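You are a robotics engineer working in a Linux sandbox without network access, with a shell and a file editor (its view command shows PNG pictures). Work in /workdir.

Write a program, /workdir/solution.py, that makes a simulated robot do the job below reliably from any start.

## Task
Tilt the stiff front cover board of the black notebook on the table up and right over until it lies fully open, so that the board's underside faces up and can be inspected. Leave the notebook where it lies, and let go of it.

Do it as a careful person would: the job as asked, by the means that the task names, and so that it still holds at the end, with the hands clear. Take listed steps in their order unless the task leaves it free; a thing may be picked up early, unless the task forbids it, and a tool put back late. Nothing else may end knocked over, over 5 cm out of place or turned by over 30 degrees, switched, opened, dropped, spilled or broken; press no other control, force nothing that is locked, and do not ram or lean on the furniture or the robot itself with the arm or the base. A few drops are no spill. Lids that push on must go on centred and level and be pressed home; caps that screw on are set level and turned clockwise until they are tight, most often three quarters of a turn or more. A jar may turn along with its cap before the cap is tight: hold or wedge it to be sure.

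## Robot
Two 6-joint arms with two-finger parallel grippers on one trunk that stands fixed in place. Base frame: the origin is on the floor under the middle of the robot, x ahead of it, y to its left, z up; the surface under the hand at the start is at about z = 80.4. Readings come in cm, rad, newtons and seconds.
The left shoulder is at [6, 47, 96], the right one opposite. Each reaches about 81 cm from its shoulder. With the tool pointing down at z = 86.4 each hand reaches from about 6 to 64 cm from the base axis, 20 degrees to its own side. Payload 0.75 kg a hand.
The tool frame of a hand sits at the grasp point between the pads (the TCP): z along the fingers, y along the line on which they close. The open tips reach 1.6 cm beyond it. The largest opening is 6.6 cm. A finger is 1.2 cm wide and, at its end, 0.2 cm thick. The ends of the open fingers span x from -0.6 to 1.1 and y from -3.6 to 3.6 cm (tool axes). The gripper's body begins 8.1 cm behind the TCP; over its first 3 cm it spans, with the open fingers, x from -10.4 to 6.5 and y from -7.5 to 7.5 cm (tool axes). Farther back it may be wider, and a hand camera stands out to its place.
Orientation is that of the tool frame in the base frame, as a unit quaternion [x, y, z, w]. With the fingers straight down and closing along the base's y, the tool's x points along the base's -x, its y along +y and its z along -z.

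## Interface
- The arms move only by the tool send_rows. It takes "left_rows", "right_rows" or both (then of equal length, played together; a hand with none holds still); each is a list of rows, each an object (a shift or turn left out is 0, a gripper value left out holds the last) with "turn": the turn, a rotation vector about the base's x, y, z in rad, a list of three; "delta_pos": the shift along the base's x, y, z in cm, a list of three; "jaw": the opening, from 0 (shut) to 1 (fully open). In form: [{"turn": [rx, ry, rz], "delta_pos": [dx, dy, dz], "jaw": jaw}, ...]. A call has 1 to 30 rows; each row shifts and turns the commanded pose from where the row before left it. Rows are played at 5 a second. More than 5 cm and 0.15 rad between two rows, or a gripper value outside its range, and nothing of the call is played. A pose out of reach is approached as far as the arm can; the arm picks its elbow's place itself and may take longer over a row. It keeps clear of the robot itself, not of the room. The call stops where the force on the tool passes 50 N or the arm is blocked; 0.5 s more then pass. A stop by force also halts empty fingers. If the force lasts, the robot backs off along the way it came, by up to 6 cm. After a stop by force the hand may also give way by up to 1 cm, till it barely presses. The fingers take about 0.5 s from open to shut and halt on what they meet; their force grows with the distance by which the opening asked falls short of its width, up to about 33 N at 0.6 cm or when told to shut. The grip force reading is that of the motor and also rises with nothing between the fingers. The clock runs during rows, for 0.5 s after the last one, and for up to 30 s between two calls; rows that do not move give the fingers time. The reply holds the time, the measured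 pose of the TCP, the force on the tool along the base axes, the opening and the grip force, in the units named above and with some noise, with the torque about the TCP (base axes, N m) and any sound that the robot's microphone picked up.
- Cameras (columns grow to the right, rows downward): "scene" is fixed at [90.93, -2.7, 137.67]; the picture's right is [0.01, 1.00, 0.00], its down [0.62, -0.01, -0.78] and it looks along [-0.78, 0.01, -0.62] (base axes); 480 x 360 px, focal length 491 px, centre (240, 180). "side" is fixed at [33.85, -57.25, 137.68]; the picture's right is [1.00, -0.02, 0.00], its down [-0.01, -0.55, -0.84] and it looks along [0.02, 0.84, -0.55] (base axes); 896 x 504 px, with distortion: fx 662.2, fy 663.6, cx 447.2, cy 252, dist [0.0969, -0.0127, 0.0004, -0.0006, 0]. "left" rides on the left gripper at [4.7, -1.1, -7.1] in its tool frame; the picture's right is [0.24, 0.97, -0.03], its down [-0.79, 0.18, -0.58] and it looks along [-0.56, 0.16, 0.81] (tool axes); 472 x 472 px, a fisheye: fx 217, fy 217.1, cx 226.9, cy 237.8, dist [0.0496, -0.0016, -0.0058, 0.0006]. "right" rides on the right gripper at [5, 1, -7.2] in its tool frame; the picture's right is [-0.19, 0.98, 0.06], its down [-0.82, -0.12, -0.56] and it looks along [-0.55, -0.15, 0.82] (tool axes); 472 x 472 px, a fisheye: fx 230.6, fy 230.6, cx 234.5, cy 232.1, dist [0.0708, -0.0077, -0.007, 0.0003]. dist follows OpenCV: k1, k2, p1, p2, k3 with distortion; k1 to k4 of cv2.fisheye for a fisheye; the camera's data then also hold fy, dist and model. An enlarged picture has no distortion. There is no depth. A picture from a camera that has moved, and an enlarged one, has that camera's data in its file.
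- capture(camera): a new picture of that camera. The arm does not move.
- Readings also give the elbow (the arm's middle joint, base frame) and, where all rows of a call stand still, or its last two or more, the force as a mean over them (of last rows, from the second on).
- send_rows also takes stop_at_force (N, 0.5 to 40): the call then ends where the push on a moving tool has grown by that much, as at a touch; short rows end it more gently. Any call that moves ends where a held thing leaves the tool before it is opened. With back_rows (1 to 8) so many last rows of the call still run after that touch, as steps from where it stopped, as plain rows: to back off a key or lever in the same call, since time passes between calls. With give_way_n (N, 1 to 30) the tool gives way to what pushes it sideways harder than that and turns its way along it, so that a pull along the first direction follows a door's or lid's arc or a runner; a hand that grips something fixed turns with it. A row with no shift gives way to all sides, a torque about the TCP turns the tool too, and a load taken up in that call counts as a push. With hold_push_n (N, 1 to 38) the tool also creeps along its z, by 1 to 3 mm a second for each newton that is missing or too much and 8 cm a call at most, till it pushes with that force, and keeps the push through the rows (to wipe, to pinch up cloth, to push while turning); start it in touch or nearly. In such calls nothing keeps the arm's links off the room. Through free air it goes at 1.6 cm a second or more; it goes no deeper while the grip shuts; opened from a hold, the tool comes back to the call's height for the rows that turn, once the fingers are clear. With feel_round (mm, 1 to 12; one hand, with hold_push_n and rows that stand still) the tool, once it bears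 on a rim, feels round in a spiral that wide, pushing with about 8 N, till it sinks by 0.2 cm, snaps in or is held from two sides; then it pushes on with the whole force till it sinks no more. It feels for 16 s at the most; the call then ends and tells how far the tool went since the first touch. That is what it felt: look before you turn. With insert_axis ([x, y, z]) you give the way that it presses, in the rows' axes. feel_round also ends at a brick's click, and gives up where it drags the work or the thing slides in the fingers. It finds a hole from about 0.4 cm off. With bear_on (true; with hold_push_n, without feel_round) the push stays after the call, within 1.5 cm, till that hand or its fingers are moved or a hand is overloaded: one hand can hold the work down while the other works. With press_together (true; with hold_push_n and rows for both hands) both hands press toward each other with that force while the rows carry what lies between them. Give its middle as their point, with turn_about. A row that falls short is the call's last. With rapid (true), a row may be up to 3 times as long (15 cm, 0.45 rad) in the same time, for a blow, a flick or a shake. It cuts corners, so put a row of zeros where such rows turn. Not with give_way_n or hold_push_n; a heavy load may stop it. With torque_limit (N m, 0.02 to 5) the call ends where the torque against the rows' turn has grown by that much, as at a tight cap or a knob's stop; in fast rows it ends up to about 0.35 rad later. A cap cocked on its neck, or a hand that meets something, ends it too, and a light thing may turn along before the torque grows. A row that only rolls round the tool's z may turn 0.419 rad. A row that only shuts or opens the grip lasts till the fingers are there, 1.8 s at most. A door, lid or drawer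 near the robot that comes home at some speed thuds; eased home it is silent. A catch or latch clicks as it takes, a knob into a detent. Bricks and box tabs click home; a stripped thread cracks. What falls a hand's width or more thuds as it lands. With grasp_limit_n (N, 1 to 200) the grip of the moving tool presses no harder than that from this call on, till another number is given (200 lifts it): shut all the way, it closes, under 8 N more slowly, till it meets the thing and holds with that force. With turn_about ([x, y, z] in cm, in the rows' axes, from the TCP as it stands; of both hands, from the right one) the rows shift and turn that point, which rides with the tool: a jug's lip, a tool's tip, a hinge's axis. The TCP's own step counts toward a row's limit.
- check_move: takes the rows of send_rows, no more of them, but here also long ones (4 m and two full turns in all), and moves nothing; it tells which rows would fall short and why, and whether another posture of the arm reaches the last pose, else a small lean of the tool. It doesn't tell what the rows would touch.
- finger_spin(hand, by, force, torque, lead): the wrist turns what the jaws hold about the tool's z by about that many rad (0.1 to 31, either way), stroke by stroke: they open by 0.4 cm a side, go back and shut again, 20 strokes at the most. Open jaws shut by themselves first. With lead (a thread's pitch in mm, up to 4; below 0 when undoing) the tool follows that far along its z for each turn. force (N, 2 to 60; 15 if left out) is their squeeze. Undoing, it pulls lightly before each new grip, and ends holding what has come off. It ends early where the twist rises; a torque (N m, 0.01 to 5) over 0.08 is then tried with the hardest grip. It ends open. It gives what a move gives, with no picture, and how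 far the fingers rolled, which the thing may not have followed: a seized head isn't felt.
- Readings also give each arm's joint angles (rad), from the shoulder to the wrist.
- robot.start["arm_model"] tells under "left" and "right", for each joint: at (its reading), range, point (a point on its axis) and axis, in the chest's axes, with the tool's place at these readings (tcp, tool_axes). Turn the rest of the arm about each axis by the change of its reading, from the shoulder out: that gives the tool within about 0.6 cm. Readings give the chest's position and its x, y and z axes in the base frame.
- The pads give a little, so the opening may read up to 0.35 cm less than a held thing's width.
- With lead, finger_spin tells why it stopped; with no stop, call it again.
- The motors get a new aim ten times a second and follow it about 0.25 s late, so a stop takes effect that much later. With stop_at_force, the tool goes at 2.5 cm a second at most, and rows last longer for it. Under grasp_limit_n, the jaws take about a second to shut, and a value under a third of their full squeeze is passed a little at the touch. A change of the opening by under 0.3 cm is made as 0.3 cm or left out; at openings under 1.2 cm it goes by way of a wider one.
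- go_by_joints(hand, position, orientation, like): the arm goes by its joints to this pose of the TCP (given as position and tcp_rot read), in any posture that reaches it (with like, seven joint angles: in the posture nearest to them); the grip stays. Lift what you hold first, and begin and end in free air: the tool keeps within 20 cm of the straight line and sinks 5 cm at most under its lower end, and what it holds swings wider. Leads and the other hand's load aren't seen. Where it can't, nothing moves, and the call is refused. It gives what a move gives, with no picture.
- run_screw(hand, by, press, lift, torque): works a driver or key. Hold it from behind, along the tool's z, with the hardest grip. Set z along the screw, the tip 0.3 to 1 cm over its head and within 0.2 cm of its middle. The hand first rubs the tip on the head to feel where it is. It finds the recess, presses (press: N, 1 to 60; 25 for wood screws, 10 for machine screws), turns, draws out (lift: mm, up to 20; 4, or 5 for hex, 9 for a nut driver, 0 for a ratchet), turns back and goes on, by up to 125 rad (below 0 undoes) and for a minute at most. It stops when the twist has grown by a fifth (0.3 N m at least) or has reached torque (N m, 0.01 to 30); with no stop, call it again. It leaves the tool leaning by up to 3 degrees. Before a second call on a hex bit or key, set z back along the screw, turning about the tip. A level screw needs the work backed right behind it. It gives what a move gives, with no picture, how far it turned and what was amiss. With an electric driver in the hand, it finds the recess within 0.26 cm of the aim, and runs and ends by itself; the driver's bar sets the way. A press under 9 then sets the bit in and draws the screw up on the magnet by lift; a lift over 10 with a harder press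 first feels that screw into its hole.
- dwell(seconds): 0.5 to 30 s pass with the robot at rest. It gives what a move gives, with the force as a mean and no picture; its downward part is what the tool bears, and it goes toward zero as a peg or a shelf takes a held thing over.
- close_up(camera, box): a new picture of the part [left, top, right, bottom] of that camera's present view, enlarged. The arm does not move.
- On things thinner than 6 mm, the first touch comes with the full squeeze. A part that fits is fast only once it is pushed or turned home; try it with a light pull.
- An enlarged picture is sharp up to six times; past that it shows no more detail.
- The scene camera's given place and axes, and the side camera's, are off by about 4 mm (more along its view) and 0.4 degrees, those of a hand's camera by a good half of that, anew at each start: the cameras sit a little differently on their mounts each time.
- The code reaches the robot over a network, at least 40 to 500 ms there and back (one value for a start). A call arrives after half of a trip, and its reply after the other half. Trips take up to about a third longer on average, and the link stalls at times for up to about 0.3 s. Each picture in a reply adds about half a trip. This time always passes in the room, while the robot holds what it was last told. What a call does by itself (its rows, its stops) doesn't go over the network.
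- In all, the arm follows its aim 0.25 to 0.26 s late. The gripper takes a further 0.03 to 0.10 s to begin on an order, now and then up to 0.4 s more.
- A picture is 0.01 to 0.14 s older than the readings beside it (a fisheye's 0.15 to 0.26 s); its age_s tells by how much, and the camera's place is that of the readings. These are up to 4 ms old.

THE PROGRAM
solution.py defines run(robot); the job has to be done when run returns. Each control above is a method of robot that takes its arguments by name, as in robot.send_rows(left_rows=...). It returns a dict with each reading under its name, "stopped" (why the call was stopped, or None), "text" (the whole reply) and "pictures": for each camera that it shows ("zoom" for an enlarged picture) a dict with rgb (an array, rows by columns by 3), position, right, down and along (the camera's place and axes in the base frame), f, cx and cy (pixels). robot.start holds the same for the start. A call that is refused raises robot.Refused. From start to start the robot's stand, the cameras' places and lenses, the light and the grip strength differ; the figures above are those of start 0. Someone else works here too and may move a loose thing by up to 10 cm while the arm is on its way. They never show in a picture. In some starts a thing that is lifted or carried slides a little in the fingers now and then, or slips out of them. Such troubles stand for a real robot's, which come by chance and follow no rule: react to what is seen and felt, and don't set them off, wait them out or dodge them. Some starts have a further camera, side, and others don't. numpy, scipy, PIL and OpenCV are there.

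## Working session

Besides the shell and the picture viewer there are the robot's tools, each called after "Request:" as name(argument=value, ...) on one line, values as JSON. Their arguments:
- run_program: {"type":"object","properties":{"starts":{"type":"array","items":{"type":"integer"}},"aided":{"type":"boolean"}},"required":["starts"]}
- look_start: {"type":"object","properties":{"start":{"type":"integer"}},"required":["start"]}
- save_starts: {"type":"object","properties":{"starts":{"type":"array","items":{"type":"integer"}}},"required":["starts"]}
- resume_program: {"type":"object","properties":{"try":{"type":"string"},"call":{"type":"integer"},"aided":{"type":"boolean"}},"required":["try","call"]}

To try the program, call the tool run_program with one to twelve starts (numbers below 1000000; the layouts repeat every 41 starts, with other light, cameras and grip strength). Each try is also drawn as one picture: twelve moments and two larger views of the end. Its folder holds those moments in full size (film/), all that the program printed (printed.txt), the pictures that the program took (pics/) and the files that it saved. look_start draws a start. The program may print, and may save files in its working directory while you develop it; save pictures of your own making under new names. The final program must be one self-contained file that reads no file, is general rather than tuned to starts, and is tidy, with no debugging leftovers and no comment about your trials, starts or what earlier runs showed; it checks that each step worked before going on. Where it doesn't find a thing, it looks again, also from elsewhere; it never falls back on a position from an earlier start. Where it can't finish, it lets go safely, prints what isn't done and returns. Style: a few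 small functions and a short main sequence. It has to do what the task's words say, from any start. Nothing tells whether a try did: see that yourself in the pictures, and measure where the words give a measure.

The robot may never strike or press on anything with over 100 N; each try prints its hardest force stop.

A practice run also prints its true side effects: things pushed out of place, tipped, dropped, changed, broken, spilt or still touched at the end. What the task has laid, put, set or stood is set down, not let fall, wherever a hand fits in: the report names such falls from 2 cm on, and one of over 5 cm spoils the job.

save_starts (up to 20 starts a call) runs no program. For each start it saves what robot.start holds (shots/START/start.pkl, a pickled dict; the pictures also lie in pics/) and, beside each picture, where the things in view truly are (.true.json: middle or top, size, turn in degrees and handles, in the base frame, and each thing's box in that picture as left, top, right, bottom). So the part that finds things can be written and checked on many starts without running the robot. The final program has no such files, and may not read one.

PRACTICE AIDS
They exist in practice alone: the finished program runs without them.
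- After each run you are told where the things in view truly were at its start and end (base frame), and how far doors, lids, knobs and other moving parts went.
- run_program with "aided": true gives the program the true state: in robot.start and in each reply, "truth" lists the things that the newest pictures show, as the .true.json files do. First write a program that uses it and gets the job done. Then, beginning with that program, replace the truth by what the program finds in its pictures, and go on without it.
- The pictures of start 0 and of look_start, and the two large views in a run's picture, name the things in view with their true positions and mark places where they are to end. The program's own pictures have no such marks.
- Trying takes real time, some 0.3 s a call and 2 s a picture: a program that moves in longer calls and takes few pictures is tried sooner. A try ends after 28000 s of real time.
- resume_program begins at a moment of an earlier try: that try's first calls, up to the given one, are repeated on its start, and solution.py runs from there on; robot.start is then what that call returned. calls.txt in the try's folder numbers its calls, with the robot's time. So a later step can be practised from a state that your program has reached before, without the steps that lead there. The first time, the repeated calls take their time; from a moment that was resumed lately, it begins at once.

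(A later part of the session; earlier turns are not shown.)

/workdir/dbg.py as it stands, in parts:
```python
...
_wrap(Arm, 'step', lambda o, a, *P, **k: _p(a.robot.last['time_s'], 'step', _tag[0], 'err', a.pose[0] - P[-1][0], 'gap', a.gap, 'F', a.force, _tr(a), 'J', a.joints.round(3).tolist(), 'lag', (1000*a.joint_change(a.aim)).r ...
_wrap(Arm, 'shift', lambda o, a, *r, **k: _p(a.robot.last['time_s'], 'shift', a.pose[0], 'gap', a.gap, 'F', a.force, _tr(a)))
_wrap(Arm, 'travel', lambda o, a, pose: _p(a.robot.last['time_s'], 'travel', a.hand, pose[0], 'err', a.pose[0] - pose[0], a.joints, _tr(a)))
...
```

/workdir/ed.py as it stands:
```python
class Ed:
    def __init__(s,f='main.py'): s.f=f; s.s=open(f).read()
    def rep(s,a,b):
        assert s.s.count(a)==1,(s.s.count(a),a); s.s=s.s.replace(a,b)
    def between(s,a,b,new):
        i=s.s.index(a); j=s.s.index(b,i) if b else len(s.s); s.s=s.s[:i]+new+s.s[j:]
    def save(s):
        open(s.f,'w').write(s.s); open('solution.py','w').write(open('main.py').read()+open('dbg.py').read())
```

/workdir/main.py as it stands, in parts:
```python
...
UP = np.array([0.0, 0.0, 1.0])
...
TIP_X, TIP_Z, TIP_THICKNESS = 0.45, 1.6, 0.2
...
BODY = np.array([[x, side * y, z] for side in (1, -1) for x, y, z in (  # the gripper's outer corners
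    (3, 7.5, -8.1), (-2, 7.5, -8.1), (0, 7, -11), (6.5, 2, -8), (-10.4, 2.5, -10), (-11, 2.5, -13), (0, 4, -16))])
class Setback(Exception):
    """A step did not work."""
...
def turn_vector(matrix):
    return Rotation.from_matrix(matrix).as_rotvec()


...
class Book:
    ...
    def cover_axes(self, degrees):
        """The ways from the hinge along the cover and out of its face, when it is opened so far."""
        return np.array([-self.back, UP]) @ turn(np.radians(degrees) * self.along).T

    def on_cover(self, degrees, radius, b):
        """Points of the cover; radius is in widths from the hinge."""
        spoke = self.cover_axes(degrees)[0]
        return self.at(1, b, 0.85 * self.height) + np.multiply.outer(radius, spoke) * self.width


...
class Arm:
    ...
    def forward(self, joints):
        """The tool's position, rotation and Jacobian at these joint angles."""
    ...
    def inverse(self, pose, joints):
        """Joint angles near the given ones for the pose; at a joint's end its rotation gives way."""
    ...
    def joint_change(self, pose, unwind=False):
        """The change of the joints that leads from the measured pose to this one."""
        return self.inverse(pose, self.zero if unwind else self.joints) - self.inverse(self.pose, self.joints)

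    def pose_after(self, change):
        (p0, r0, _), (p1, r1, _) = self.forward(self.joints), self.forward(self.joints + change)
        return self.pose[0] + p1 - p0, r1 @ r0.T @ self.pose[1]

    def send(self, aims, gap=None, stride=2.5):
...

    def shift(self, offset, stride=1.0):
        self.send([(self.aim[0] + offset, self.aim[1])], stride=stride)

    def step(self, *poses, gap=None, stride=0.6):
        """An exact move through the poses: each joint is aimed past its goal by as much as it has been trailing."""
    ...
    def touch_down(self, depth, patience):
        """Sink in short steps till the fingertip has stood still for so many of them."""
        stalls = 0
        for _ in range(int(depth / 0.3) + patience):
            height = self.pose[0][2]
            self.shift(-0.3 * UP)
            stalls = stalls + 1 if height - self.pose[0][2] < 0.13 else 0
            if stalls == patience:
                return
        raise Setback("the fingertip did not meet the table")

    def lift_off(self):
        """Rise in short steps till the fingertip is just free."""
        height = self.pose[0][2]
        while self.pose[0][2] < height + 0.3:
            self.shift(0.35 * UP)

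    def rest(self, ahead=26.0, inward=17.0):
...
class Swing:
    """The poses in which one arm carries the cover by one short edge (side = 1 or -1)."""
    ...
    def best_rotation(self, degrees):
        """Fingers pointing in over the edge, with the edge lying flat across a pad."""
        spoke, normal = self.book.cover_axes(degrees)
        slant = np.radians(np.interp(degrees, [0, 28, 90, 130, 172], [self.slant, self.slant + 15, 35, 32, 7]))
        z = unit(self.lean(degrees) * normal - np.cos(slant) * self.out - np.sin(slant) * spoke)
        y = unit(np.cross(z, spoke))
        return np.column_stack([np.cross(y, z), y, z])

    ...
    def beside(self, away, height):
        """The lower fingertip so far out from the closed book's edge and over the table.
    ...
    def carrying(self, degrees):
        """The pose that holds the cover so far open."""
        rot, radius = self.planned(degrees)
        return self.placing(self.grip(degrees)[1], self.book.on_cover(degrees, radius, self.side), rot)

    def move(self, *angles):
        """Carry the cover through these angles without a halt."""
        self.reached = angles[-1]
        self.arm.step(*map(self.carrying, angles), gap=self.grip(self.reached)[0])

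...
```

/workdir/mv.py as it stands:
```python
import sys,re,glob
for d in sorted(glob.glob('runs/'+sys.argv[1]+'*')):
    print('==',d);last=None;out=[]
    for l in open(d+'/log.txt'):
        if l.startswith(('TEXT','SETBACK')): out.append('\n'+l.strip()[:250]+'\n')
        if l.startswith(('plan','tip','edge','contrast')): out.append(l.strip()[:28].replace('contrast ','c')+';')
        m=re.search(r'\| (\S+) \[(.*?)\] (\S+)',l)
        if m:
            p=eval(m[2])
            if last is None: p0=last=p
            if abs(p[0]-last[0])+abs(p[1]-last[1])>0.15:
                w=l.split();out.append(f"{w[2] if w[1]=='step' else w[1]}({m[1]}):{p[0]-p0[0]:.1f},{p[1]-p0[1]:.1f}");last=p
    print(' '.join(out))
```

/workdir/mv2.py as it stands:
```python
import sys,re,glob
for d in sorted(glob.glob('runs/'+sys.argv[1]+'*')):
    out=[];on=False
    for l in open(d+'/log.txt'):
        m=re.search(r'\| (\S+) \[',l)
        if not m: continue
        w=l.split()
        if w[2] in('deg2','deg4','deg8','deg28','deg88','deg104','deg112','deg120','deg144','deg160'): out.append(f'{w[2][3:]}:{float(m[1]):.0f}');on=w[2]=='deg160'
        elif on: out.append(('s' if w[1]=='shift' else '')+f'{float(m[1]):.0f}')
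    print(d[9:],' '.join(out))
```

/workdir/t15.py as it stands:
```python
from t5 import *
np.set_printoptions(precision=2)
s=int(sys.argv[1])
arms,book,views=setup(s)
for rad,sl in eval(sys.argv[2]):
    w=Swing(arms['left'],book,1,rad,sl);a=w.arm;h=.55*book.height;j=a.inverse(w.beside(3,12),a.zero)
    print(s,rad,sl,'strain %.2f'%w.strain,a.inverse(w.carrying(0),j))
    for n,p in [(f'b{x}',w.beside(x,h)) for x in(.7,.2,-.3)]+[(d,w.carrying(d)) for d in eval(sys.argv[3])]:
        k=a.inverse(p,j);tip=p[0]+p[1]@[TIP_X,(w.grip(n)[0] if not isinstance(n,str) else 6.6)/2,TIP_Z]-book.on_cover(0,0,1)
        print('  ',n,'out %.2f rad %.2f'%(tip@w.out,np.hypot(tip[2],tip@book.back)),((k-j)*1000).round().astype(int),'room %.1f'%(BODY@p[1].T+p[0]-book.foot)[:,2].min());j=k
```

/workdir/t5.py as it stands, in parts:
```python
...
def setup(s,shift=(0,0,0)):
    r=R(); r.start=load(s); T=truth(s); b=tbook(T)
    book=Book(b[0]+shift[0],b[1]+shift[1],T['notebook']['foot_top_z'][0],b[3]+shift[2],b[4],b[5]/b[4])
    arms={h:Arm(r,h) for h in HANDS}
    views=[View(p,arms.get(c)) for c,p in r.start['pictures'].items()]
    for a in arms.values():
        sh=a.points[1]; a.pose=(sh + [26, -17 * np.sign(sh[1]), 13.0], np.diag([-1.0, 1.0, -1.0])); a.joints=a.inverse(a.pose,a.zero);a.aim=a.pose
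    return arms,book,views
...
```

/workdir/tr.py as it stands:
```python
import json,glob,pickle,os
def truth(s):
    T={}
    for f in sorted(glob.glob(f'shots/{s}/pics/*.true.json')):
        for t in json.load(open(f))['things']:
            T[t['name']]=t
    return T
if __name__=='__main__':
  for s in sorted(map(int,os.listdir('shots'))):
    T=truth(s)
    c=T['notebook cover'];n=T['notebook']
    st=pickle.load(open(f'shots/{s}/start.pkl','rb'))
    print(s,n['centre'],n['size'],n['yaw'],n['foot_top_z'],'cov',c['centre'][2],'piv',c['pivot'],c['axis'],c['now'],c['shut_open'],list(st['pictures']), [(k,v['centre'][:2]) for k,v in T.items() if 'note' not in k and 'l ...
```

```bash
cd /workdir && cat > e2.py <<'EOF'
from ed import Ed
e=Ed()
e.between('            lead, old_lead = np.select(','            done = change', '''            lead = np.select([change < done - 5e-4, change > done + 5e-4], self.lags, lead)
            parts = np.linspace(done, change, 2 + int(np.abs(change - done).max() / pace))
            aims += [self.pose_after(part + lead) for part in parts]
''')
e.rep('def step(self, *poses, gap=None, stride=0.6):','def step(self, *poses, gap=None, stride=0.6, pace=0.04):')
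e.rep('depth = np.interp(degrees, [0, 28, 60], [0.45, 1.6, 3.2])','depth = np.interp(degrees, [0, 28, 76], [0.45, 1.6, 3.5])')
e.between('        place, rot, _ = self.arm.forward(x[:6])','        jerk = ', '''        place, rot, _ = self.arm.forward(x[:6])
        edge, (spoke, normal) = self.grip(degrees)[1], self.book.cover_axes(degrees)
        miss = place + rot @ edge - self.book.on_cover(degrees, x[6], self.side)
        twist = turn_vector(rot @ self.best_rotation(degrees).T)
        tilt = np.cross(twist, normal) * np.interp(degrees, [0, 120], [10, 3])
        room = (BODY @ rot.T + place - self.book.foot)[:, 2] - np.interp(degrees, [0, 60], [0.7, 2.5])
        slide = x[6] + (TIP_Z - edge[2]) * (rot[:, 2] @ spoke) / self.book.width - self.best_radius(degrees)
''')
e.rep('''    def grip(self, degrees):''','''    def best_radius(self, degrees):
        """The tip's distance from the hinge. Sliding inward under the board's weight would push the notebook off."""
        return np.interp(degrees, [28, 72, 86, 115], [self.radius, self.radius + 0.04, self.radius, 0.44])

    def grip(self, degrees):''')
e.rep('[[0.35, 0.8]]','[[0.35, 0.87]]')
e.rep('swing.move(*range(29))','swing.move(14, 28)')
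e.save()
EOF
python e2.py; cat > t16.py <<'EOF'
from t5 import *
np.set_printoptions(precision=2)
for s in map(int,sys.argv[1:]):
    arms,book,views=setup(s)
    w=Swing(arms['left'],book,1,.7,0);a=w.arm;h=.55*book.height;j=a.inverse(w.beside(-.3,h),a.inverse(w.beside(3,12),a.zero))
    print(s,'strain %.2f'%w.strain)
    for d in (14,28):
        k=a.inverse(w.carrying(d),j);print('  ',((k-j)*1000).round().astype(int),end=' ')
        for q in np.linspace(j,k,7)[1:]:
            p=a.forward(q);tip=p[0]+p[1]@[TIP_X,3.3,TIP_Z]-book.on_cover(0,0,1)
            print('(%.2f %.1f r%.1f)'%(tip@w.out,tip[2],(BODY@p[1].T+p[0]-book.foot)[:,2].min()),end=' ')
        print();j=k
EOF
python t16.py 43 17 37 1 9 8; python t5.py 43 17 9
```

```text
43 strain 1.37
   [-43   4  19 198  66 308] (-0.45 0.1 r1.2) (-0.58 0.5 r1.3) (-0.70 1.0 r1.4) (-0.79 1.5 r1.5) (-0.87 2.1 r1.6) (-0.92 2.6 r1.8) 
   [ -9   3  11 170  24 335] (-1.04 3.0 r1.9) (-1.14 3.5 r2.1) (-1.24 3.9 r2.2) (-1.32 4.4 r2.4) (-1.38 4.9 r2.7) (-1.44 5.4 r2.9) 
17 strain 0.25
   [-38  60  64 161 260  81] (-0.51 0.0 r1.0) (-0.68 0.5 r1.0) (-0.82 1.0 r0.9) (-0.92 1.5 r1.0) (-0.98 2.0 r1.0) (-0.99 2.5 r1.1) 
   [ -2  79   2 141 220 202] (-1.17 2.9 r1.1) (-1.32 3.3 r1.1) (-1.43 3.7 r1.2) (-1.51 4.1 r1.3) (-1.55 4.5 r1.3) (-1.55 4.9 r1.5) 
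37 strain 0.35
   [ 12  34  82 235 257  82] (-0.53 0.1 r1.0) (-0.71 0.5 r0.9) (-0.85 0.9 r0.9) (-0.94 1.4 r1.0) (-0.98 1.9 r1.0) (-0.97 2.3 r1.1) 
   [  3  64  -2 134 219 221] (-1.15 2.7 r1.1) (-1.29 3.1 r1.1) (-1.40 3.5 r1.2) (-1.48 3.9 r1.2) (-1.52 4.3 r1.3) (-1.53 4.7 r1.4) 
1 strain 0.31
   [ 41  56  59 202 313 151] (-0.53 0.1 r1.0) (-0.71 0.5 r0.9) (-0.85 0.9 r0.9) (-0.94 1.4 r1.0) (-0.98 1.9 r1.0) (-0.98 2.4 r1.1) 
   [ 15  73 -13 129 240 261] (-1.15 2.8 r1.1) (-1.30 3.1 r1.1) (-1.41 3.5 r1.2) (-1.48 4.0 r1.2) (-1.53 4.4 r1.3) (-1.54 4.8 r1.4) 
9 strain 1.14
   [-16  -6 105 361 127 -36] (-0.52 0.0 r1.0) (-0.70 0.5 r1.0) (-0.85 1.0 r1.0) (-0.95 1.5 r1.0) (-1.00 2.0 r1.0) (-1.00 2.6 r1.1) 
   [ 10  18  46 293  96 103] (-1.19 3.0 r1.2) (-1.34 3.5 r1.2) (-1.46 3.9 r1.3) (-1.53 4.3 r1.4) (-1.57 4.8 r1.5) (-1.56 5.2 r1.7) 
8 strain 0.15
   [-44  32  50 247 174  79] (-0.51 0.0 r1.1) (-0.69 0.5 r1.0) (-0.83 1.1 r1.0) (-0.93 1.6 r1.0) (-0.99 2.2 r1.1) (-1.00 2.7 r1.2) 
   [  9 -13  90 276  59 154] (-1.20 3.2 r1.3) (-1.35 3.7 r1.5) (-1.46 4.2 r1.7) (-1.54 4.7 r1.8) (-1.57 5.2 r2.0) (-1.56 5.6 r2.3) 
43 [40.4  67.4  76.4   0.01 15.9   1.36] l+1 1.4 0.000 | l-1 0.1 0.170 | r+1 601.3 0.000 | r-1 410.1 0.018 t 3.0
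    0.0 rad 0.71 dip 24 slant 14 obl -24 twist 6 room 1.1 [-1.07  1.1   0.99  0.74  1.94 -0.87]
    14.333333333333334 rad 0.75 dip 15 slant 21 obl -9 twist 2 room 1.8 [-1.11  1.1   1.01  0.92  2.   -0.58]
    28.666666666666668 rad 0.77 dip 7 slant 27 obl 6 twist -1 room 3.1 [-1.11  1.1   1.02  1.09  2.02 -0.24]
    43.0 rad 0.77 dip 12 slant 23 obl 6 twist -1 room 4.8 [-1.05  1.09  0.92  1.07  2.03  0.1 ]
    57.333333333333336 rad 0.82 dip 22 slant 24 obl 7 twist -1 room 7.1 [-1.01  1.    0.95  0.97  1.92  0.34]
    71.66666666666667 rad 0.87 dip 33 slant 22 obl 7 twist -1 room 9.9 [-0.94  0.95  0.88  0.85  1.86  0.62]
    86.0 rad 0.85 dip 43 slant 16 obl 9 twist -2 room 12.3 [-0.86  1.04  0.63  0.7   1.9   0.93]
    100.33333333333334 rad 0.69 dip 48 slant 16 obl 18 twist -8 room 10.7 [-0.82  1.08  0.6   0.64  1.83  1.15]
    114.66666666666667 rad 0.54 dip 41 slant 20 obl 31 twist -7 room 6.3 [-0.83  1.1   0.7   0.75  1.75  1.42]
    129.0 rad 0.45 dip 32 slant 27 obl 40 twist 3 room 3.7 [-0.85  1.1   0.83  0.92  1.66  1.73]
    143.33333333333334 rad 0.38 dip 27 slant 32 obl 40 twist 12 room 3.2 [-0.86  1.1   0.91  1.03  1.61  2.02]
    157.66666666666669 rad 0.36 dip 32 slant 34 obl 42 twist 16 room 2.5 [-0.83  1.1   0.9   0.98  1.52  2.28]
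    172.0 rad 0.35 dip 41 slant 34 obl 45 twist 19 room 2.5 [-0.79  1.1   0.87  0.85  1.44  2.55]
17 [33.9  10.8  76.4   0.   15.    1.36] l+1 0.2 0.013 | l-1 2.5 0.085 | r+1 84.8 0.206 | r-1 0.3 0.174 t 4.6
    0.0 rad 0.70 dip 24 slant 3 obl -24 twist 1 room 1.0 [ 0.32  0.54  2.43  1.86  1.09 -1.39]
    14.333333333333334 rad 0.75 dip 12 slant 9 obl -9 twist 1 room 1.1 [ 0.28  0.59  2.48  2.    1.33 -1.29]
    28.666666666666668 rad 0.73 dip 2 slant 16 obl 6 twist 0 room 1.6 [ 0.28  0.67  2.48  2.13  1.54 -1.07]
    43.0 rad 0.76 dip 8 slant 19 obl 6 twist 0 room 3.4 [ 0.31  0.49  2.49  2.18  1.33 -0.69]
    57.333333333333336 rad 0.80 dip 16 slant 20 obl 7 twist 0 room 4.9 [ 0.33  0.36  2.43  2.13  1.09 -0.29]
    71.66666666666667 rad 0.85 dip 25 slant 18 obl 7 twist 0 room 7.0 [0.34 0.29 2.32 1.91 0.88 0.2 ]
    86.0 rad 0.83 dip 33 slant 12 obl 8 twist 0 room 8.6 [0.32 0.32 2.14 1.56 0.82 0.76]
    100.33333333333334 rad 0.70 dip 35 slant 5 obl 10 twist 0 room 7.0 [0.3  0.43 2.01 1.39 0.88 1.11]
    114.66666666666667 rad 0.57 dip 35 slant -2 obl 12 twist 0 room 5.4 [0.29 0.53 1.91 1.31 0.96 1.38]
    129.0 rad 0.56 dip 35 slant -7 obl 16 twist 0 room 6.1 [0.28 0.6  1.8  1.22 1.04 1.7 ]
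    143.33333333333334 rad 0.53 dip 33 slant -4 obl 24 twist 0 room 5.1 [0.29 0.63 1.79 1.3  1.   1.91]
    157.66666666666669 rad 0.49 dip 35 slant -1 obl 32 twist 0 room 3.6 [0.31 0.67 1.76 1.32 0.94 2.14]
    172.0 rad 0.46 dip 41 slant -0 obl 40 twist 0 room 2.7 [0.33 0.7  1.71 1.24 0.87 2.44]
9 [41.8  -8.3  81.8  -0.11 15.7   1.36] l+1 1.1 0.000 | l-1 86.4 0.159 | r+1 3.1 0.121 | r-1 0.1 0.183 t 4.9
    0.0 rad 0.70 dip 24 slant 2 obl -24 twist 1 room 1.1 [ 0.64  0.67  1.68  1.64  0.89 -0.69]
    14.333333333333334 rad 0.73 dip 11 slant 7 obl -9 twist 0 room 1.1 [ 0.62  0.67  1.77  1.96  1.02 -0.69]
    28.666666666666668 rad 0.73 dip 2 slant 16 obl 6 twist 0 room 1.8 [ 0.63  0.68  1.81  2.24  1.11 -0.57]
    43.0 rad 0.76 dip 8 slant 18 obl 7 twist 0 room 3.6 [ 0.64  0.61  1.76  2.16  0.91 -0.2 ]
    57.333333333333336 rad 0.80 dip 15 slant 19 obl 7 twist 0 room 5.1 [0.64 0.58 1.65 1.94 0.74 0.28]
    71.66666666666667 rad 0.84 dip 23 slant 17 obl 7 twist 0 room 7.1 [0.63 0.61 1.47 1.54 0.68 0.91]
    86.0 rad 0.82 dip 31 slant 12 obl 8 twist 0 room 8.6 [0.6  0.72 1.19 1.15 0.81 1.52]
    100.33333333333334 rad 0.69 dip 32 slant 5 obl 10 twist 1 room 6.7 [0.58 0.87 0.97 1.06 0.96 1.85]
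    114.66666666666667 rad 0.55 dip 32 slant 0 obl 13 twist 1 room 4.8 [0.57 0.98 0.83 1.06 1.06 2.1 ]
    129.0 rad 0.53 dip 32 slant -2 obl 18 twist 0 room 5.2 [0.56 1.1  0.61 1.03 1.15 2.44]
    143.33333333333334 rad 0.49 dip 31 slant 3 obl 26 twist -1 room 4.7 [0.57 1.1  0.65 1.04 1.05 2.65]
    157.66666666666669 rad 0.42 dip 34 slant 7 obl 34 twist -6 room 3.2 [0.59 1.1  0.68 0.98 0.95 2.82]
    172.0 rad 0.35 dip 42 slant 9 obl 43 twist -20 room 2.4 [0.63 1.1  0.69 0.81 0.92 2.9 ]
```

```bash
cd /workdir && cat > e3.py <<'EOF'
from ed import Ed
e=Ed()
e.between('        edge, (spoke, normal) = ','        jerk = ', '''        miss = place + rot @ self.grip(degrees)[1] - self.book.on_cover(degrees, x[6], self.side)
        twist = turn_vector(rot @ self.best_rotation(degrees).T)
        tilt = np.cross(twist, self.book.cover_axes(degrees)[1]) * np.interp(degrees, [0, 120], [10, 3])
        room = (BODY @ rot.T + place - self.book.foot)[:, 2] - np.interp(degrees, [0, 60], [0.7, 2.5])
''')
e.rep('4 * slide, jerk]','4 * (x[6] - self.best_radius(degrees)), jerk]')
e.between('    def best_radius(','    def grip(','''    def best_radius(self, degrees):
        """Where the fingers cross the edge. Under the board's weight, sliding to the hinge would push the book."""
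        return np.interp(degrees, [0, 28, 76, 108], [self.radius, self.radius + 0.03, self.radius + 0.16, 0.5])

''')
e.rep('KNOTS = np.linspace(0, 172, 13)','KNOTS = np.r_[0:28:7, 28:173:16]')
e.rep('swing.move(14, 28)','swing.move(0, 7, 14, 21, 28)')
e.rep('for degrees in self.KNOTS[::2]:','for degrees in self.KNOTS[1::2]:')
e.save()
EOF
python e3.py; for s in 43 17 9 1; do python t15.py $s "[(.7,0)]" "(0,7,14,21,28,44,60,76,92,108)"; done
```

```text
43 0.7 0 strain 1.43 [-1.07  1.1   0.99  0.75  1.94 -0.87]
   b0.7 out 0.70 rad 11.21 [  56   42  248 -202 -285 -292] room 2.6
   b0.2 out 0.20 rad 11.21 [-21  18  10  70  17  43] room 1.8
   b-0.3 out -0.30 rad 11.21 [-20  14  19  69  10  40] room 1.1
   0 out -0.40 rad 11.09 [-5  2  2 23  6 17] room 1.1
   7 out -0.66 rad 11.17 [-24   0  14  93  27 143] room 1.3
   14 out -0.92 rad 11.17 [-13   0   8  85  23 147] room 1.7
   21 out -1.17 rad 11.15 [ -6   0   5  83  16 158] room 2.3
   28 out -1.43 rad 11.23 [ -3   0   9  79   6 168] room 2.8
   44 out -2.02 rad 11.31 [ 63 -29 -92 -33  -7 358] room 5.1
   60 out -2.42 rad 11.41 [  55  -97   21 -111 -122  280] room 7.6
   76 out -2.69 rad 11.39 [  82  -24 -102 -152  -47  315] room 10.7
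   92 out -2.46 rad 8.13 [  85  137 -256 -146   12  310] room 10.3
   108 out -3.44 rad 5.60 [ -1  15  91  39 -89 254] room 6.6
17 0.7 0 strain 0.19 [ 0.32  0.54  2.44  1.88  1.09 -1.4 ]
   b0.7 out 0.70 rad 10.51 [ 127  388  -82  161 -131 -321] room 2.7
   b0.2 out 0.20 rad 10.51 [ -12   36   35  134   65 -112] room 1.9
   b-0.3 out -0.30 rad 10.51 [  -6   44   32  122   81 -100] room 1.1
   0 out -0.41 rad 10.47 [ -2   7  10  29  25 -20] room 1.0
   7 out -0.70 rad 10.61 [-25  31  24  61 124  42] room 0.9
   14 out -0.99 rad 10.88 [ -7  22  32  78 111  59] room 1.1
   21 out -1.27 rad 10.85 [-11  36   0  44 114  96] room 1.3
   28 out -1.55 rad 10.61 [  7  40  -1  79 104 112] room 1.5
   44 out -2.11 rad 10.84 [  25 -192   -2   41 -236  426] room 3.6
   60 out -2.62 rad 11.03 [  22 -137  -69  -86 -268  460] room 5.4
   76 out -3.06 rad 11.14 [   6  -55 -147 -285 -198  575] room 7.7
   92 out -2.97 rad 8.22 [ -27  123 -202 -327  -13  511] room 6.9
   108 out -3.41 rad 5.84 [-11 115 -91 -94  79 294] room 4.2
9 0.7 0 strain 1.23 [ 0.64  0.67  1.69  1.64  0.89 -0.69]
   b0.7 out 0.70 rad 11.00 [  64  256  -96  -33  -68 -109] room 2.8
   b0.2 out 0.20 rad 11.00 [  -4   -3   63  167  -22 -126] room 2.0
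   b-0.3 out -0.30 rad 11.00 [   0    3   58  174   -2 -131] room 1.1
   0 out -0.41 rad 10.98 [  0  -3  17  48   4 -34] room 1.1
   7 out -0.70 rad 11.07 [-15   4  40 158  72 -14] room 0.9
   14 out -1.00 rad 11.33 [  0  -8  51 159  49   9] room 1.1
   21 out -1.28 rad 11.22 [ -3  14  16 131  67  50] room 1.3
   28 out -1.56 rad 11.06 [ 13   4  28 156  32  57] room 1.7
   44 out -2.12 rad 11.40 [   8  -86  -59  -91 -224  419] room 3.9
   60 out -2.64 rad 11.65 [  -1  -24 -134 -285 -178  566] room 5.7
   76 out -3.10 rad 11.81 [ -14   49 -232 -481  -12  738] room 8.1
   92 out -3.02 rad 8.78 [ -36  183 -316 -313  178  544] room 7.0
   108 out -3.49 rad 6.29 [ -14  123 -139   -7  118  272] room 4.1
1 0.7 0 strain 0.26 [ 0.85  0.72  2.33  2.62  1.07 -1.52]
   b0.7 out 0.70 rad 10.02 [  43  412 -193   61   52 -187] room 2.6
   b0.2 out 0.20 rad 10.02 [ 17  38  27 146 111 -86] room 1.8
   b-0.3 out -0.30 rad 10.02 [ 24  45  19 127 121 -57] room 1.0
   0 out -0.41 rad 9.97 [ 7  8  7 32 34 -9] room 1.0
   7 out -0.69 rad 10.12 [ 14  26  29  87 146  72] room 0.9
   14 out -0.97 rad 10.38 [ 27  21  23  95 128  95] room 1.1
   21 out -1.26 rad 10.40 [ -1  31  -1  39 123 120] room 1.3
   28 out -1.54 rad 10.31 [  8  36 -12  61 109 142] room 1.5
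   44 out -2.11 rad 10.29 [ -50 -153    2  -36 -250  309] room 3.2
   60 out -2.62 rad 10.46 [ -34 -137  -37  -62 -319  327] room 4.8
   76 out -3.06 rad 10.54 [ -61  -81 -103 -254 -307  459] room 7.0
   92 out -2.97 rad 7.75 [ -93   79 -160 -457 -101  599] room 6.4
   108 out -3.41 rad 5.51 [ -35  101  -85 -182   77  375] room 3.8
```

```bash
cd /workdir && cat > e4.py <<'EOF'
from ed import Ed
e=Ed()
e.between('        for change in map(self.joint_change, poses):','            done = change', '''        trifle = 5e-4 + 0.05 * np.ptp(self.lags, axis=0)  # not worth turning a joint back for
        for change in map(self.joint_change, poses):
            lead, old_lead = np.select([change < done - trifle, change > done + trifle], self.lags, lead), lead
            if np.abs(lead - old_lead).max() > 0.004:
                aims.append(self.pose_after(done + lead))
            aims.append(self.pose_after(change + lead))
''')
e.rep('def step(self, *poses, gap=None, stride=0.6, pace=0.04):','def step(self, *poses, gap=None, stride=0.5):')
e.save()
EOF
python e4.py
```

```text
(no output)
```

Request:
run_program(starts=[43,17], aided=true)

```text
start 43: the program ran to its end; ended at 148 s after 92 calls; force stops 0; side effects: none; picture: runs/023_start43/film.png
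truly, at the start (base frame, cm): notebook cover middle [40.4, 67.4, 77.7], turned to -0.0 degrees (shut 0.0, open 180.0); jewelry box lid middle [56.4, 37.2, 83.0], turned to -0.0 degrees (shut 0.0, open 102.0); jewelry box middle [56.5, 37.2, 79.3], turned 65.0 degrees; notebook middle [40.4, 67.4, 77.0], turned -179.0 degrees
truly, at the end (base frame, cm): notebook cover middle [55.6, 64.9, 77.5], turned to 179.9 degrees (shut 0.0, open 180.0); jewelry box lid middle [56.4, 37.2, 83.0], turned to -0.0 degrees (shut 0.0, open 102.0); jewelry box middle [56.5, 37.2, 79.3], turned 65.0 degrees
truly, parts that move: notebook cover turns from 0 (shut) to 180 (open) degrees: -0 at the start, -0 to 179.9 on the way, 179.9 at the end; jewelry box lid turns from 0 (shut) to 102 (open) degrees: -0 at the start, -0 to -0 on the way, -0 at the end; right table drawer slides from 0 (shut) to 320 (open) mm: 0 at the start, 0 to 0 on the way, 0 at the end
The cover lies fully open.

start 17: the program ran to its end; ended at 113 s after 92 calls; force stops 0; side effects: none; picture: runs/023_start17/film.png
truly, at the start (base frame, cm): notebook cover middle [33.9, 10.8, 77.5], turned to -0.0 degrees (shut 0.0, open 180.0); jewelry box lid middle [48.1, -19.0, 82.9], turned to -0.0 degrees (shut 0.0, open 102.0); notebook middle [33.9, 10.8, 76.9], turned -180.0 degrees; jewelry box middle [48.1, -19.0, 79.3], turned 59.0 degrees; red bangle middle [54.2, 30.2, 77.0], turned 90.0 degrees; gray sock middle [71.9, 10.5, 77.2], its own corners (two of the hem, then the upper outer ends) [[86.1, -2.1, 77.5], [75.5, 17.8, 77.1], [54.9, 18.4, 77.2], [54.9, 11.4, 77.5]], the middle of its top edge [77.5, 7.8, 76.6], 100% lying open
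truly, at the end (base frame, cm): notebook cover middle [48.6, 10.1, 77.4], turned to 179.6 degrees (shut 0.0, open 180.0); jewelry box lid middle [48.1, -19.0, 82.9], turned to -0.0 degrees (shut 0.0, open 102.0); jewelry box middle [48.1, -19.0, 79.3], turned 59.0 degrees; notebook middle [33.6, 9.5, 76.9], turned -177.0 degrees; red bangle middle [54.2, 30.2, 77.0], turned 90.0 degrees
truly, parts that move: notebook cover turns from 0 (shut) to 180 (open) degrees: -0 at the start, -0 to 179.6 on the way, 179.6 at the end; jewelry box lid turns from 0 (shut) to 102 (open) degrees: -0 at the start, -0 to -0 on the way, -0 at the end
The cover lies fully open.
```

```bash
cd /workdir && python mv.py 023; python mv2.py 023; grep -A22 '^edge' runs/023_start43/log.txt | head -24 | cut -c1-230
```

```text
== runs/023_start17
plan left 1 0.2 0 [0.7  0.71; tip [ 0.09 -0.08 -0.03]; edge -0.02; deg28(27.0):0.0,-0.7 deg36(35.8):0.2,-0.8 c48 5.06; deg136(135.0):0.0,-0.9 deg152(152.7):0.0,-1.2 c160 4.76; shift(170.7):-0.2,-1.2 shift(174.2):-0.1,-1.3 deg166(173.7):-0.3,-1.4 deg166(177.5):-0.3,-1.0 c180 3.34; c180 3.49; c180 4.15; c180 4.56;
== runs/023_start43
plan left 1 1.31 0 [0.7  0.7; 
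TEXT None ['left hand out of reach, approached as far as the arm can: row 1 (row 1: joint 2 at its end (1 is at the shoulder); short by 0.4 cm and 0.0 rad)', "left joints allow a turn about the tool's z of: [2.094, -3.84]"]
 tip [-0.06  0.06 -0.08]; edge -0.04; bes-0.3,0.7(-0.0):0.0,-0.2 deg28(26.1):0.2,-1.5 deg32(31.0):0.4,-1.6 deg48(46.0):0.5,-1.7 c48 3.94; deg112(120.5):0.1,-2.0 deg128(150.4):-0.7,-2.8 deg136(179.9):-0.8,-2.9 c160 4.69; c180 3.26; c180 0.0; c180 0.0; c180 3.99;
start17 28:27 88:84 104:87 112:88 120:92 144:144 160:161 168 s171 s172 s174 s174 s174 s174 s174 s174 s174 s174 s174 s174 s174 s174 s175 s174 s172 174 178 180 180 180 180 180
start43 28:26 88:86 104:111 112:120 120:129 144:180 160:180 180 s180 s180 s180 s180 s180 s180 s180 s180 s180 s180 180 180 180 180 180 180 180
edge -0.04
58.9 step bes0.7,0.7 err [ 0.37 -0.05 -0.21] gap 6.6 F [15.4 24.8 -8.2] | -0.0 [48.4, 67.5, 77.6] -179.0 J [-1.009, 1.121, 0.852, 0.606, 1.99, -0.942] lag [7, -27, -18, -12, -1, -7]
60.2 step bes0.7,0.7 err [ 0.1  -0.04 -0.24] gap 6.6 F [15.  23.9 -8.8] | -0.0 [48.4, 67.5, 77.6] -179.0 J [-1.014, 1.112, 0.869, 0.6, 1.983, -0.946] lag [1, -27, -25, -13, 3, -9]
61.3 step bes0.7,0.7 err [0.08 0.01 0.01] gap 6.6 F [15.5 24.4 -8.7] | -0.0 [48.4, 67.5, 77.6] -179.0 J [-1.014, 1.105, 0.874, 0.6, 1.981, -0.948] lag [1, -26, -23, -14, 2, -10]
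63.0 step bes0.45,0.7 err [0.09 0.04 0.41] gap 6.6 F [3.4 3.2 2.6] | -0.0 [48.4, 67.5, 77.6] -179.0 J [-1.025, 1.103, 0.885, 0.639, 1.99, -0.911] lag [0, 17, -22, 0, 8, -5]
64.4 step bes0.2,0.7 err [-0.   -0.18  0.12] gap 6.6 F [-4.5 -9.2  5.2] | -0.0 [48.4, 67.5, 77.6] -179.0 J [-1.037, 1.108, 0.911, 0.675, 1.986, -0.902] lag [0, 25, -38, -2, 13, 2]
65.9 step bes-0.05,0.7 err [0.14 0.4  0.37] gap 6.6 F [ -6.8 -13.4   5.1] | -0.0 [48.4, 67.5, 77.6] -179.0 J [-1.047, 1.117, 0.894, 0.709, 1.99, -0.881] lag [1, 29, -52, 4, 19, 5]
67.5 step bes-0.3,0.7 err [-0.14 -0.11 -0.  ] gap 6.6 F [1.  1.4 3.7] | -0.0 [48.4, 67.3, 77.6] -179.0 J [-1.059, 1.124, 0.935, 0.75, 1.991, -0.866] lag [3, 28, -42, -1, 20, 8]
71.8 step deg28 err [-0.12 -0.19 -0.44] gap 6.6 F [  9.2  17.6 -10.1] | 26.1 [48.6, 66.0, 77.6] -178.0 J [-1.11, 1.127, 0.997, 1.127, 2.042, -0.208] lag [0, -10, -37, 13, 18, 7]
73.7 step deg32 err [ 0.27 -0.04 -0.27] gap 6.6 F [ 1.3  5.7 -8.6] | 31.0 [48.8, 65.9, 77.6] -179.0 J [-1.096, 1.11, 0.981, 1.131, 2.023, -0.122] lag [6, -13, -54, 9, 18, 8]
75.2 step deg36 err [ 0.07 -0.03 -0.42] gap 6.6 F [ 1.2 -0.3 -8.5] | 33.9 [48.8, 65.9, 77.6] -179.0 J [-1.082, 1.105, 0.958, 1.114, 2.025, -0.031] lag [4, -21, -43, 0, 21, 6]
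76.9 step deg40 err [ 0.14 -0.06 -0.04] gap 6.6 F [-0.1  3.  -7.8] | 39.4 [48.9, 65.9, 77.6] -179.0 J [-1.068, 1.089, 0.942, 1.117, 2.021, 0.058] lag [2, -18, -44, 9, 13, 5]
78.4 step deg44 err [-0.19 -0.04 -0.2 ] gap 6.6 F [-0.1  0.7 -7.3] | 41.8 [48.9, 65.9, 77.6] -179.0 J [-1.056, 1.079, 0.927, 1.094, 2.016, 0.141] lag [5, -14, -54, 7, 16, 9]
80.4 step deg48 err [-0.13 -0.09 -0.11] gap 6.32 F [ 6.4 13.3 -8.3] | 46.0 [48.9, 65.8, 77.6] -179.0 J [-1.044, 1.058, 0.93, 1.079, 1.991, 0.22] lag [5, -16, -40, 5, 11, 0]
contrast 48 3.94
82.5 step deg56 err [ 0.02  0.03 -0.13] gap 5.44 F [ 7.4 13.3 -7. ] | 53.7 [49.0, 65.8, 77.6] -179.0 J [-1.018, 1.014, 0.93, 1.025, 1.932, 0.354] lag [4, -22, -29, 5, 9, 0]
84.7 step deg64 err [-0.03 -0.04  0.08] gap 4.44 F [-0.4  1.6 -6.9] | 62.1 [49.0, 65.8, 77.6] -179.0 J [-0.984, 0.981, 0.913, 0.962, 1.892, 0.504] lag [4, -16, -41, 6, 10, 2]
86.2 step deg72 err [ 0.03 -0.13 -0.03] gap 3.64 F [ 0.2  2.  -5.8] | 69.9 [49.0, 65.8, 77.6] -179.0 J [-0.944, 0.972, 0.859, 0.892, 1.868, 0.667] lag [2, -16, -44, 5, 11, 1]
88.7 step deg80 err [-0.05 -0.06 -0.14] gap 2.72 F [-15.6 -20.    1.8] | 77.5 [49.0, 65.8, 77.6] -179.0 J [-0.904, 1.009, 0.757, 0.815, 1.864, 0.824] lag [2, 28, -50, 8, 14, 5]
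90.8 step deg88 err [-0.08 -0.15 -0.15] gap 2.72 F [-20.2 -23.7   0.9] | 85.5 [49.0, 65.8, 77.6] -179.0 J [-0.859, 1.096, 0.586, 0.744, 1.888, 0.995] lag [1, 32, -59, 11, 24, 11]
92.7 step deg96 err [-0.16 -0.04 -0.05] gap 2.72 F [-19.1 -22.5   0.7] | 89.8 [49.0, 65.8, 77.6] -179.0 J [-0.843, 1.166, 0.482, 0.721, 1.913, 1.152] lag [0, 25, -43, 16, 10, 7]
95.2 step deg104 err [-0.   -0.13  0.24] gap 2.72 F [18.9 22.  -4. ] | 110.7 [49.0, 65.8, 77.6] -179.0 J [-0.84, 1.159, 0.545, 0.735, 1.862, 1.274] lag [-2, -17, -21, 16, -1, 0]
96.9 step deg112 err [-0.02 -0.32 -0.21] gap 2.72 F [20.8 24.1 -6.3] | 120.5 [48.5, 65.5, 77.6] -178.0 J [-0.843, 1.145, 0.641, 0.78, 1.805, 1.412] lag [-7, -20, -28, 18, 0, 3]
```

```bash
cd /workdir && cat > e5.py <<'EOF'
from ed import Ed
e=Ed()
e.between('    def shift(self','    def step(', '''    def rise(self, height):
        """Shift the aim up or down, whether the hand follows or not."""
        self.send([self.pose_after(self.joint_change((self.aim[0] + height * UP, self.aim[1])))])

''')
e.rep('self.shift(-0.3 * UP)','self.rise(-0.3)')
e.rep('self.shift(0.35 * UP)','self.rise(0.35)')
e.rep('''        while self.pose[0][2] < height + 0.3:
            self.rise(0.35)
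''','''        for _ in range(20):
            self.rise(0.35)
            if self.pose[0][2] > height + 0.3:
                return
        raise Setback("the fingertip does not come off the table")
''')
e.save()
EOF
sed -i "s/_wrap(Arm, 'shift'/_wrap(Arm, 'rise'/" dbg.py; python e5.py; grep -n "shift(" main.py
```

```text
(no output)
```

Request:
run_program(starts=[2,84,125,166,207,248,289,37], aided=true)

```text
start 2: the program ran to its end; ended at 150 s after 93 calls; force stops 0; side effects: none; picture: runs/024_start2/film.png
truly, at the start (base frame, cm): notebook cover middle [40.4, 67.4, 77.7], turned to -0.0 degrees (shut 0.0, open 180.0); jewelry box lid middle [56.4, 37.2, 83.0], turned to -0.0 degrees (shut 0.0, open 102.0); jewelry box middle [56.4, 37.2, 79.3], turned 65.0 degrees; notebook middle [40.4, 67.4, 77.0], turned -179.0 degrees
truly, at the end (base frame, cm): notebook cover middle [56.0, 65.6, 77.5], turned to 179.9 degrees (shut 0.0, open 180.0); jewelry box lid middle [56.4, 37.2, 83.0], turned to -0.0 degrees (shut 0.0, open 102.0); jewelry box middle [56.4, 37.2, 79.3], turned 65.0 degrees
truly, parts that move: notebook cover turns from 0 (shut) to 180 (open) degrees: -0 at the start, -0 to 179.9 on the way, 179.9 at the end; jewelry box lid turns from 0 (shut) to 102 (open) degrees: -0 at the start, -0 to -0 on the way, -0 at the end; right table drawer slides from 0 (shut) to 320 (open) mm: 0 at the start, 0 to 0 on the way, 0 at the end
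The cover lies fully open.

start 84: the program ran to its end; ended at 126 s after 95 calls; force stops 0; side effects: none; picture: runs/024_start84/film.png
truly, at the start (base frame, cm): notebook cover middle [40.4, 67.4, 77.7], turned to -0.0 degrees (shut 0.0, open 180.0); jewelry box lid middle [56.4, 37.2, 83.0], turned to -0.0 degrees (shut 0.0, open 102.0); jewelry box middle [56.5, 37.2, 79.3], turned 65.0 degrees; notebook middle [40.4, 67.4, 77.0], turned -179.0 degrees
truly, at the end (base frame, cm): notebook cover middle [55.5, 64.6, 77.5], turned to 179.9 degrees (shut 0.0, open 180.0); jewelry box lid middle [56.4, 37.2, 83.0], turned to -0.0 degrees (shut 0.0, open 102.0); jewelry box middle [56.5, 37.2, 79.3], turned 65.0 degrees
truly, parts that move: notebook cover turns from 0 (shut) to 180 (open) degrees: -0 at the start, -0 to 179.9 on the way, 179.9 at the end; jewelry box lid turns from 0 (shut) to 102 (open) degrees: -0 at the start, -0 to -0 on the way, -0 at the end; right table drawer slides from 0 (shut) to 320 (open) mm: 0 at the start, 0 to 0 on the way, 0 at the end
The cover lies fully open.

start 125: the program ran to its end; ended at 144 s after 94 calls; force stops 0; side effects: none; picture: runs/024_start125/film.png
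truly, at the start (base frame, cm): notebook cover middle [40.4, 67.4, 77.7], turned to -0.0 degrees (shut 0.0, open 180.0); jewelry box lid middle [56.4, 37.2, 83.0], turned to -0.0 degrees (shut 0.0, open 102.0); jewelry box middle [56.4, 37.2, 79.3], turned 65.0 degrees; notebook middle [40.4, 67.4, 77.0], turned -179.0 degrees
truly, at the end (base frame, cm): notebook cover middle [55.3, 64.7, 77.5], turned to 179.9 degrees (shut 0.0, open 180.0); jewelry box lid middle [56.4, 37.2, 83.0], turned to -0.0 degrees (shut 0.0, open 102.0); jewelry box middle [56.4, 37.2, 79.3], turned 65.0 degrees
truly, parts that move: notebook cover turns from 0 (shut) to 180 (open) degrees: -0 at the start, -0 to 179.9 on the way, 179.9 at the end; jewelry box lid turns from 0 (shut) to 102 (open) degrees: -0 at the start, -0 to -0 on the way, -0 at the end
The cover lies fully open.

start 166: the program ran to its end; ended at 116 s after 78 calls; force stops 1, the hardest at 50 N; side effects: none; picture: runs/024_start166/film.png
truly, at the start (base frame, cm): notebook cover middle [40.4, 67.4, 77.7], turned to -0.0 degrees (shut 0.0, open 180.0); jewelry box lid middle [56.4, 37.2, 83.0], turned to -0.0 degrees (shut 0.0, open 102.0); jewelry box middle [56.4, 37.2, 79.3], turned 65.0 degrees; notebook middle [40.4, 67.4, 77.0], turned -179.0 degrees
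truly, at the end (base frame, cm): notebook cover middle [56.2, 67.6, 77.5], turned to 179.9 degrees (shut 0.0, open 180.0); jewelry box lid middle [56.1, 33.2, 83.0], turned to -0.0 degrees (shut 0.0, open 102.0); jewelry box middle [56.1, 33.2, 79.3], turned 65.0 degrees
truly, parts that move: notebook cover turns from 0 (shut) to 180 (open) degrees: -0 at the start, -0 to 179.9 on the way, 179.9 at the end; jewelry box lid turns from 0 (shut) to 102 (open) degrees: -0 at the start, -0 to -0 on the way, -0 at the end; right table drawer slides from 0 (shut) to 320 (open) mm: 0 at the start, 0 to 0 on the way, 0 at the end
Setback: the left arm was held up.
The cover lies fully open.

start 207: the program ran to its end; ended at 145 s after 102 calls; force stops 0; side effects: none; picture: runs/024_start207/film.png
truly, at the start (base frame, cm): notebook cover middle [40.4, 67.4, 77.7], turned to -0.0 degrees (shut 0.0, open 180.0); jewelry box lid middle [56.4, 37.2, 83.0], turned to -0.0 degrees (shut 0.0, open 102.0); jewelry box middle [56.5, 37.2, 79.3], turned 65.0 degrees; notebook middle [40.4, 67.4, 77.0], turned -179.0 degrees
truly, at the end (base frame, cm): notebook cover middle [56.0, 65.4, 77.5], turned to 179.9 degrees (shut 0.0, open 180.0); jewelry box lid middle [56.4, 37.2, 83.0], turned to -0.0 degrees (shut 0.0, open 102.0); jewelry box middle [56.5, 37.2, 79.3], turned 65.0 degrees
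truly, parts that move: notebook cover turns from 0 (shut) to 180 (open) degrees: -0 at the start, -0 to 179.9 on the way, 179.9 at the end; jewelry box lid turns from 0 (shut) to 102 (open) degrees: -0 at the start, -0 to -0 on the way, -0 at the end
The cover lies fully open.

start 248: the program ran to its end; ended at 104 s after 75 calls; force stops 0; side effects: none; picture: runs/024_start248/film.png
truly, at the start (base frame, cm): notebook cover middle [40.4, 67.4, 77.7], turned to -0.0 degrees (shut 0.0, open 180.0); jewelry box lid middle [56.4, 37.2, 83.0], turned to -0.0 degrees (shut 0.0, open 102.0); jewelry box middle [56.5, 37.2, 79.3], turned 65.0 degrees; notebook middle [40.4, 67.4, 77.0], turned -179.0 degrees
truly, at the end (base frame, cm): notebook cover middle [56.3, 67.8, 77.5], turned to 179.9 degrees (shut 0.0, open 180.0); jewelry box lid middle [55.2, 32.5, 83.0], turned to -0.0 degrees (shut 0.0, open 102.0); jewelry box middle [55.2, 32.5, 79.3], turned 66.0 degrees
truly, parts that move: notebook cover turns from 0 (shut) to 180 (open) degrees: -0 at the start, -0 to 179.9 on the way, 179.9 at the end; jewelry box lid turns from 0 (shut) to 102 (open) degrees: -0 at the start, -0 to -0 on the way, -0 at the end
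Setback: the left arm was held up.
The cover lies fully open.

start 289: the program ran to its end; ended at 125 s after 92 calls; force stops 0; side effects: none; picture: runs/024_start289/film.png
truly, at the start (base frame, cm): notebook cover middle [40.4, 67.4, 77.7], turned to -0.0 degrees (shut 0.0, open 180.0); jewelry box lid middle [56.4, 37.2, 83.0], turned to -0.0 degrees (shut 0.0, open 102.0); jewelry box middle [56.5, 37.2, 79.3], turned 65.0 degrees
truly, at the end (base frame, cm): notebook cover middle [56.4, 66.1, 77.5], turned to 179.9 degrees (shut 0.0, open 180.0); jewelry box lid middle [56.4, 37.2, 83.0], turned to -0.0 degrees (shut 0.0, open 102.0); jewelry box middle [56.5, 37.2, 79.3], turned 65.0 degrees
truly, parts that move: notebook cover turns from 0 (shut) to 180 (open) degrees: -0 at the start, -0 to 179.9 on the way, 179.9 at the end; jewelry box lid turns from 0 (shut) to 102 (open) degrees: -0 at the start, -0 to -0 on the way, -0 at the end
The cover lies fully open.

start 37: the program ran to its end; ended at 114 s after 94 calls; force stops 0; side effects: none; picture: runs/024_start37/film.png
truly, at the start (base frame, cm): notebook cover middle [36.4, 3.1, 75.1], turned to -0.0 degrees (shut 0.0, open 180.0); red bangle middle [55.8, 22.6, 74.6], turned 92.0 degrees; notebook middle [36.4, 3.1, 74.5], turned -178.0 degrees; jewelry box lid middle [53.2, -26.8, 80.4], turned to -0.0 degrees (shut 0.0, open 102.0); jewelry box middle [53.3, -26.8, 76.9], turned 133.0 degrees; right table drawer middle [42.4, 1.3, 63.5], slid to -0.0 (shut 0.0, open 31.4); gray sock middle [73.7, 3.8, 74.8], its own corners (two of the hem, then the upper outer ends) [[87.9, -8.3, 75.1], [77.0, 11.0, 74.7], [56.7, 11.1,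 74.8], [56.9, 4.2, 75.1]], the middle of its top edge [79.2, 1.2, 74.2], 100% lying open
truly, at the end (base frame, cm): notebook cover middle [49.7, 2.9, 74.9], turned to 180.0 degrees (shut 0.0, open 180.0); jewelry box lid middle [53.2, -26.8, 80.4], turned to -0.0 degrees (shut 0.0, open 102.0); jewelry box middle [53.3, -26.8, 76.9], turned 133.0 degrees; red bangle middle [55.8, 22.6, 74.6], turned 92.0 degrees; notebook middle [35.8, 2.0, 74.5], turned -176.0 degrees
truly, parts that move: notebook cover turns from 0 (shut) to 180 (open) degrees: -0 at the start, -0 to 180 on the way, 180 at the end; jewelry box lid turns from 0 (shut) to 102 (open) degrees: -0 at the start, -0 to -0 on the way, -0 at the end; right table drawer slides from 0 (shut) to 314 (open) mm: -0 at the start, -0 to -0 on the way, -0 at the end
The cover lies fully open.
```

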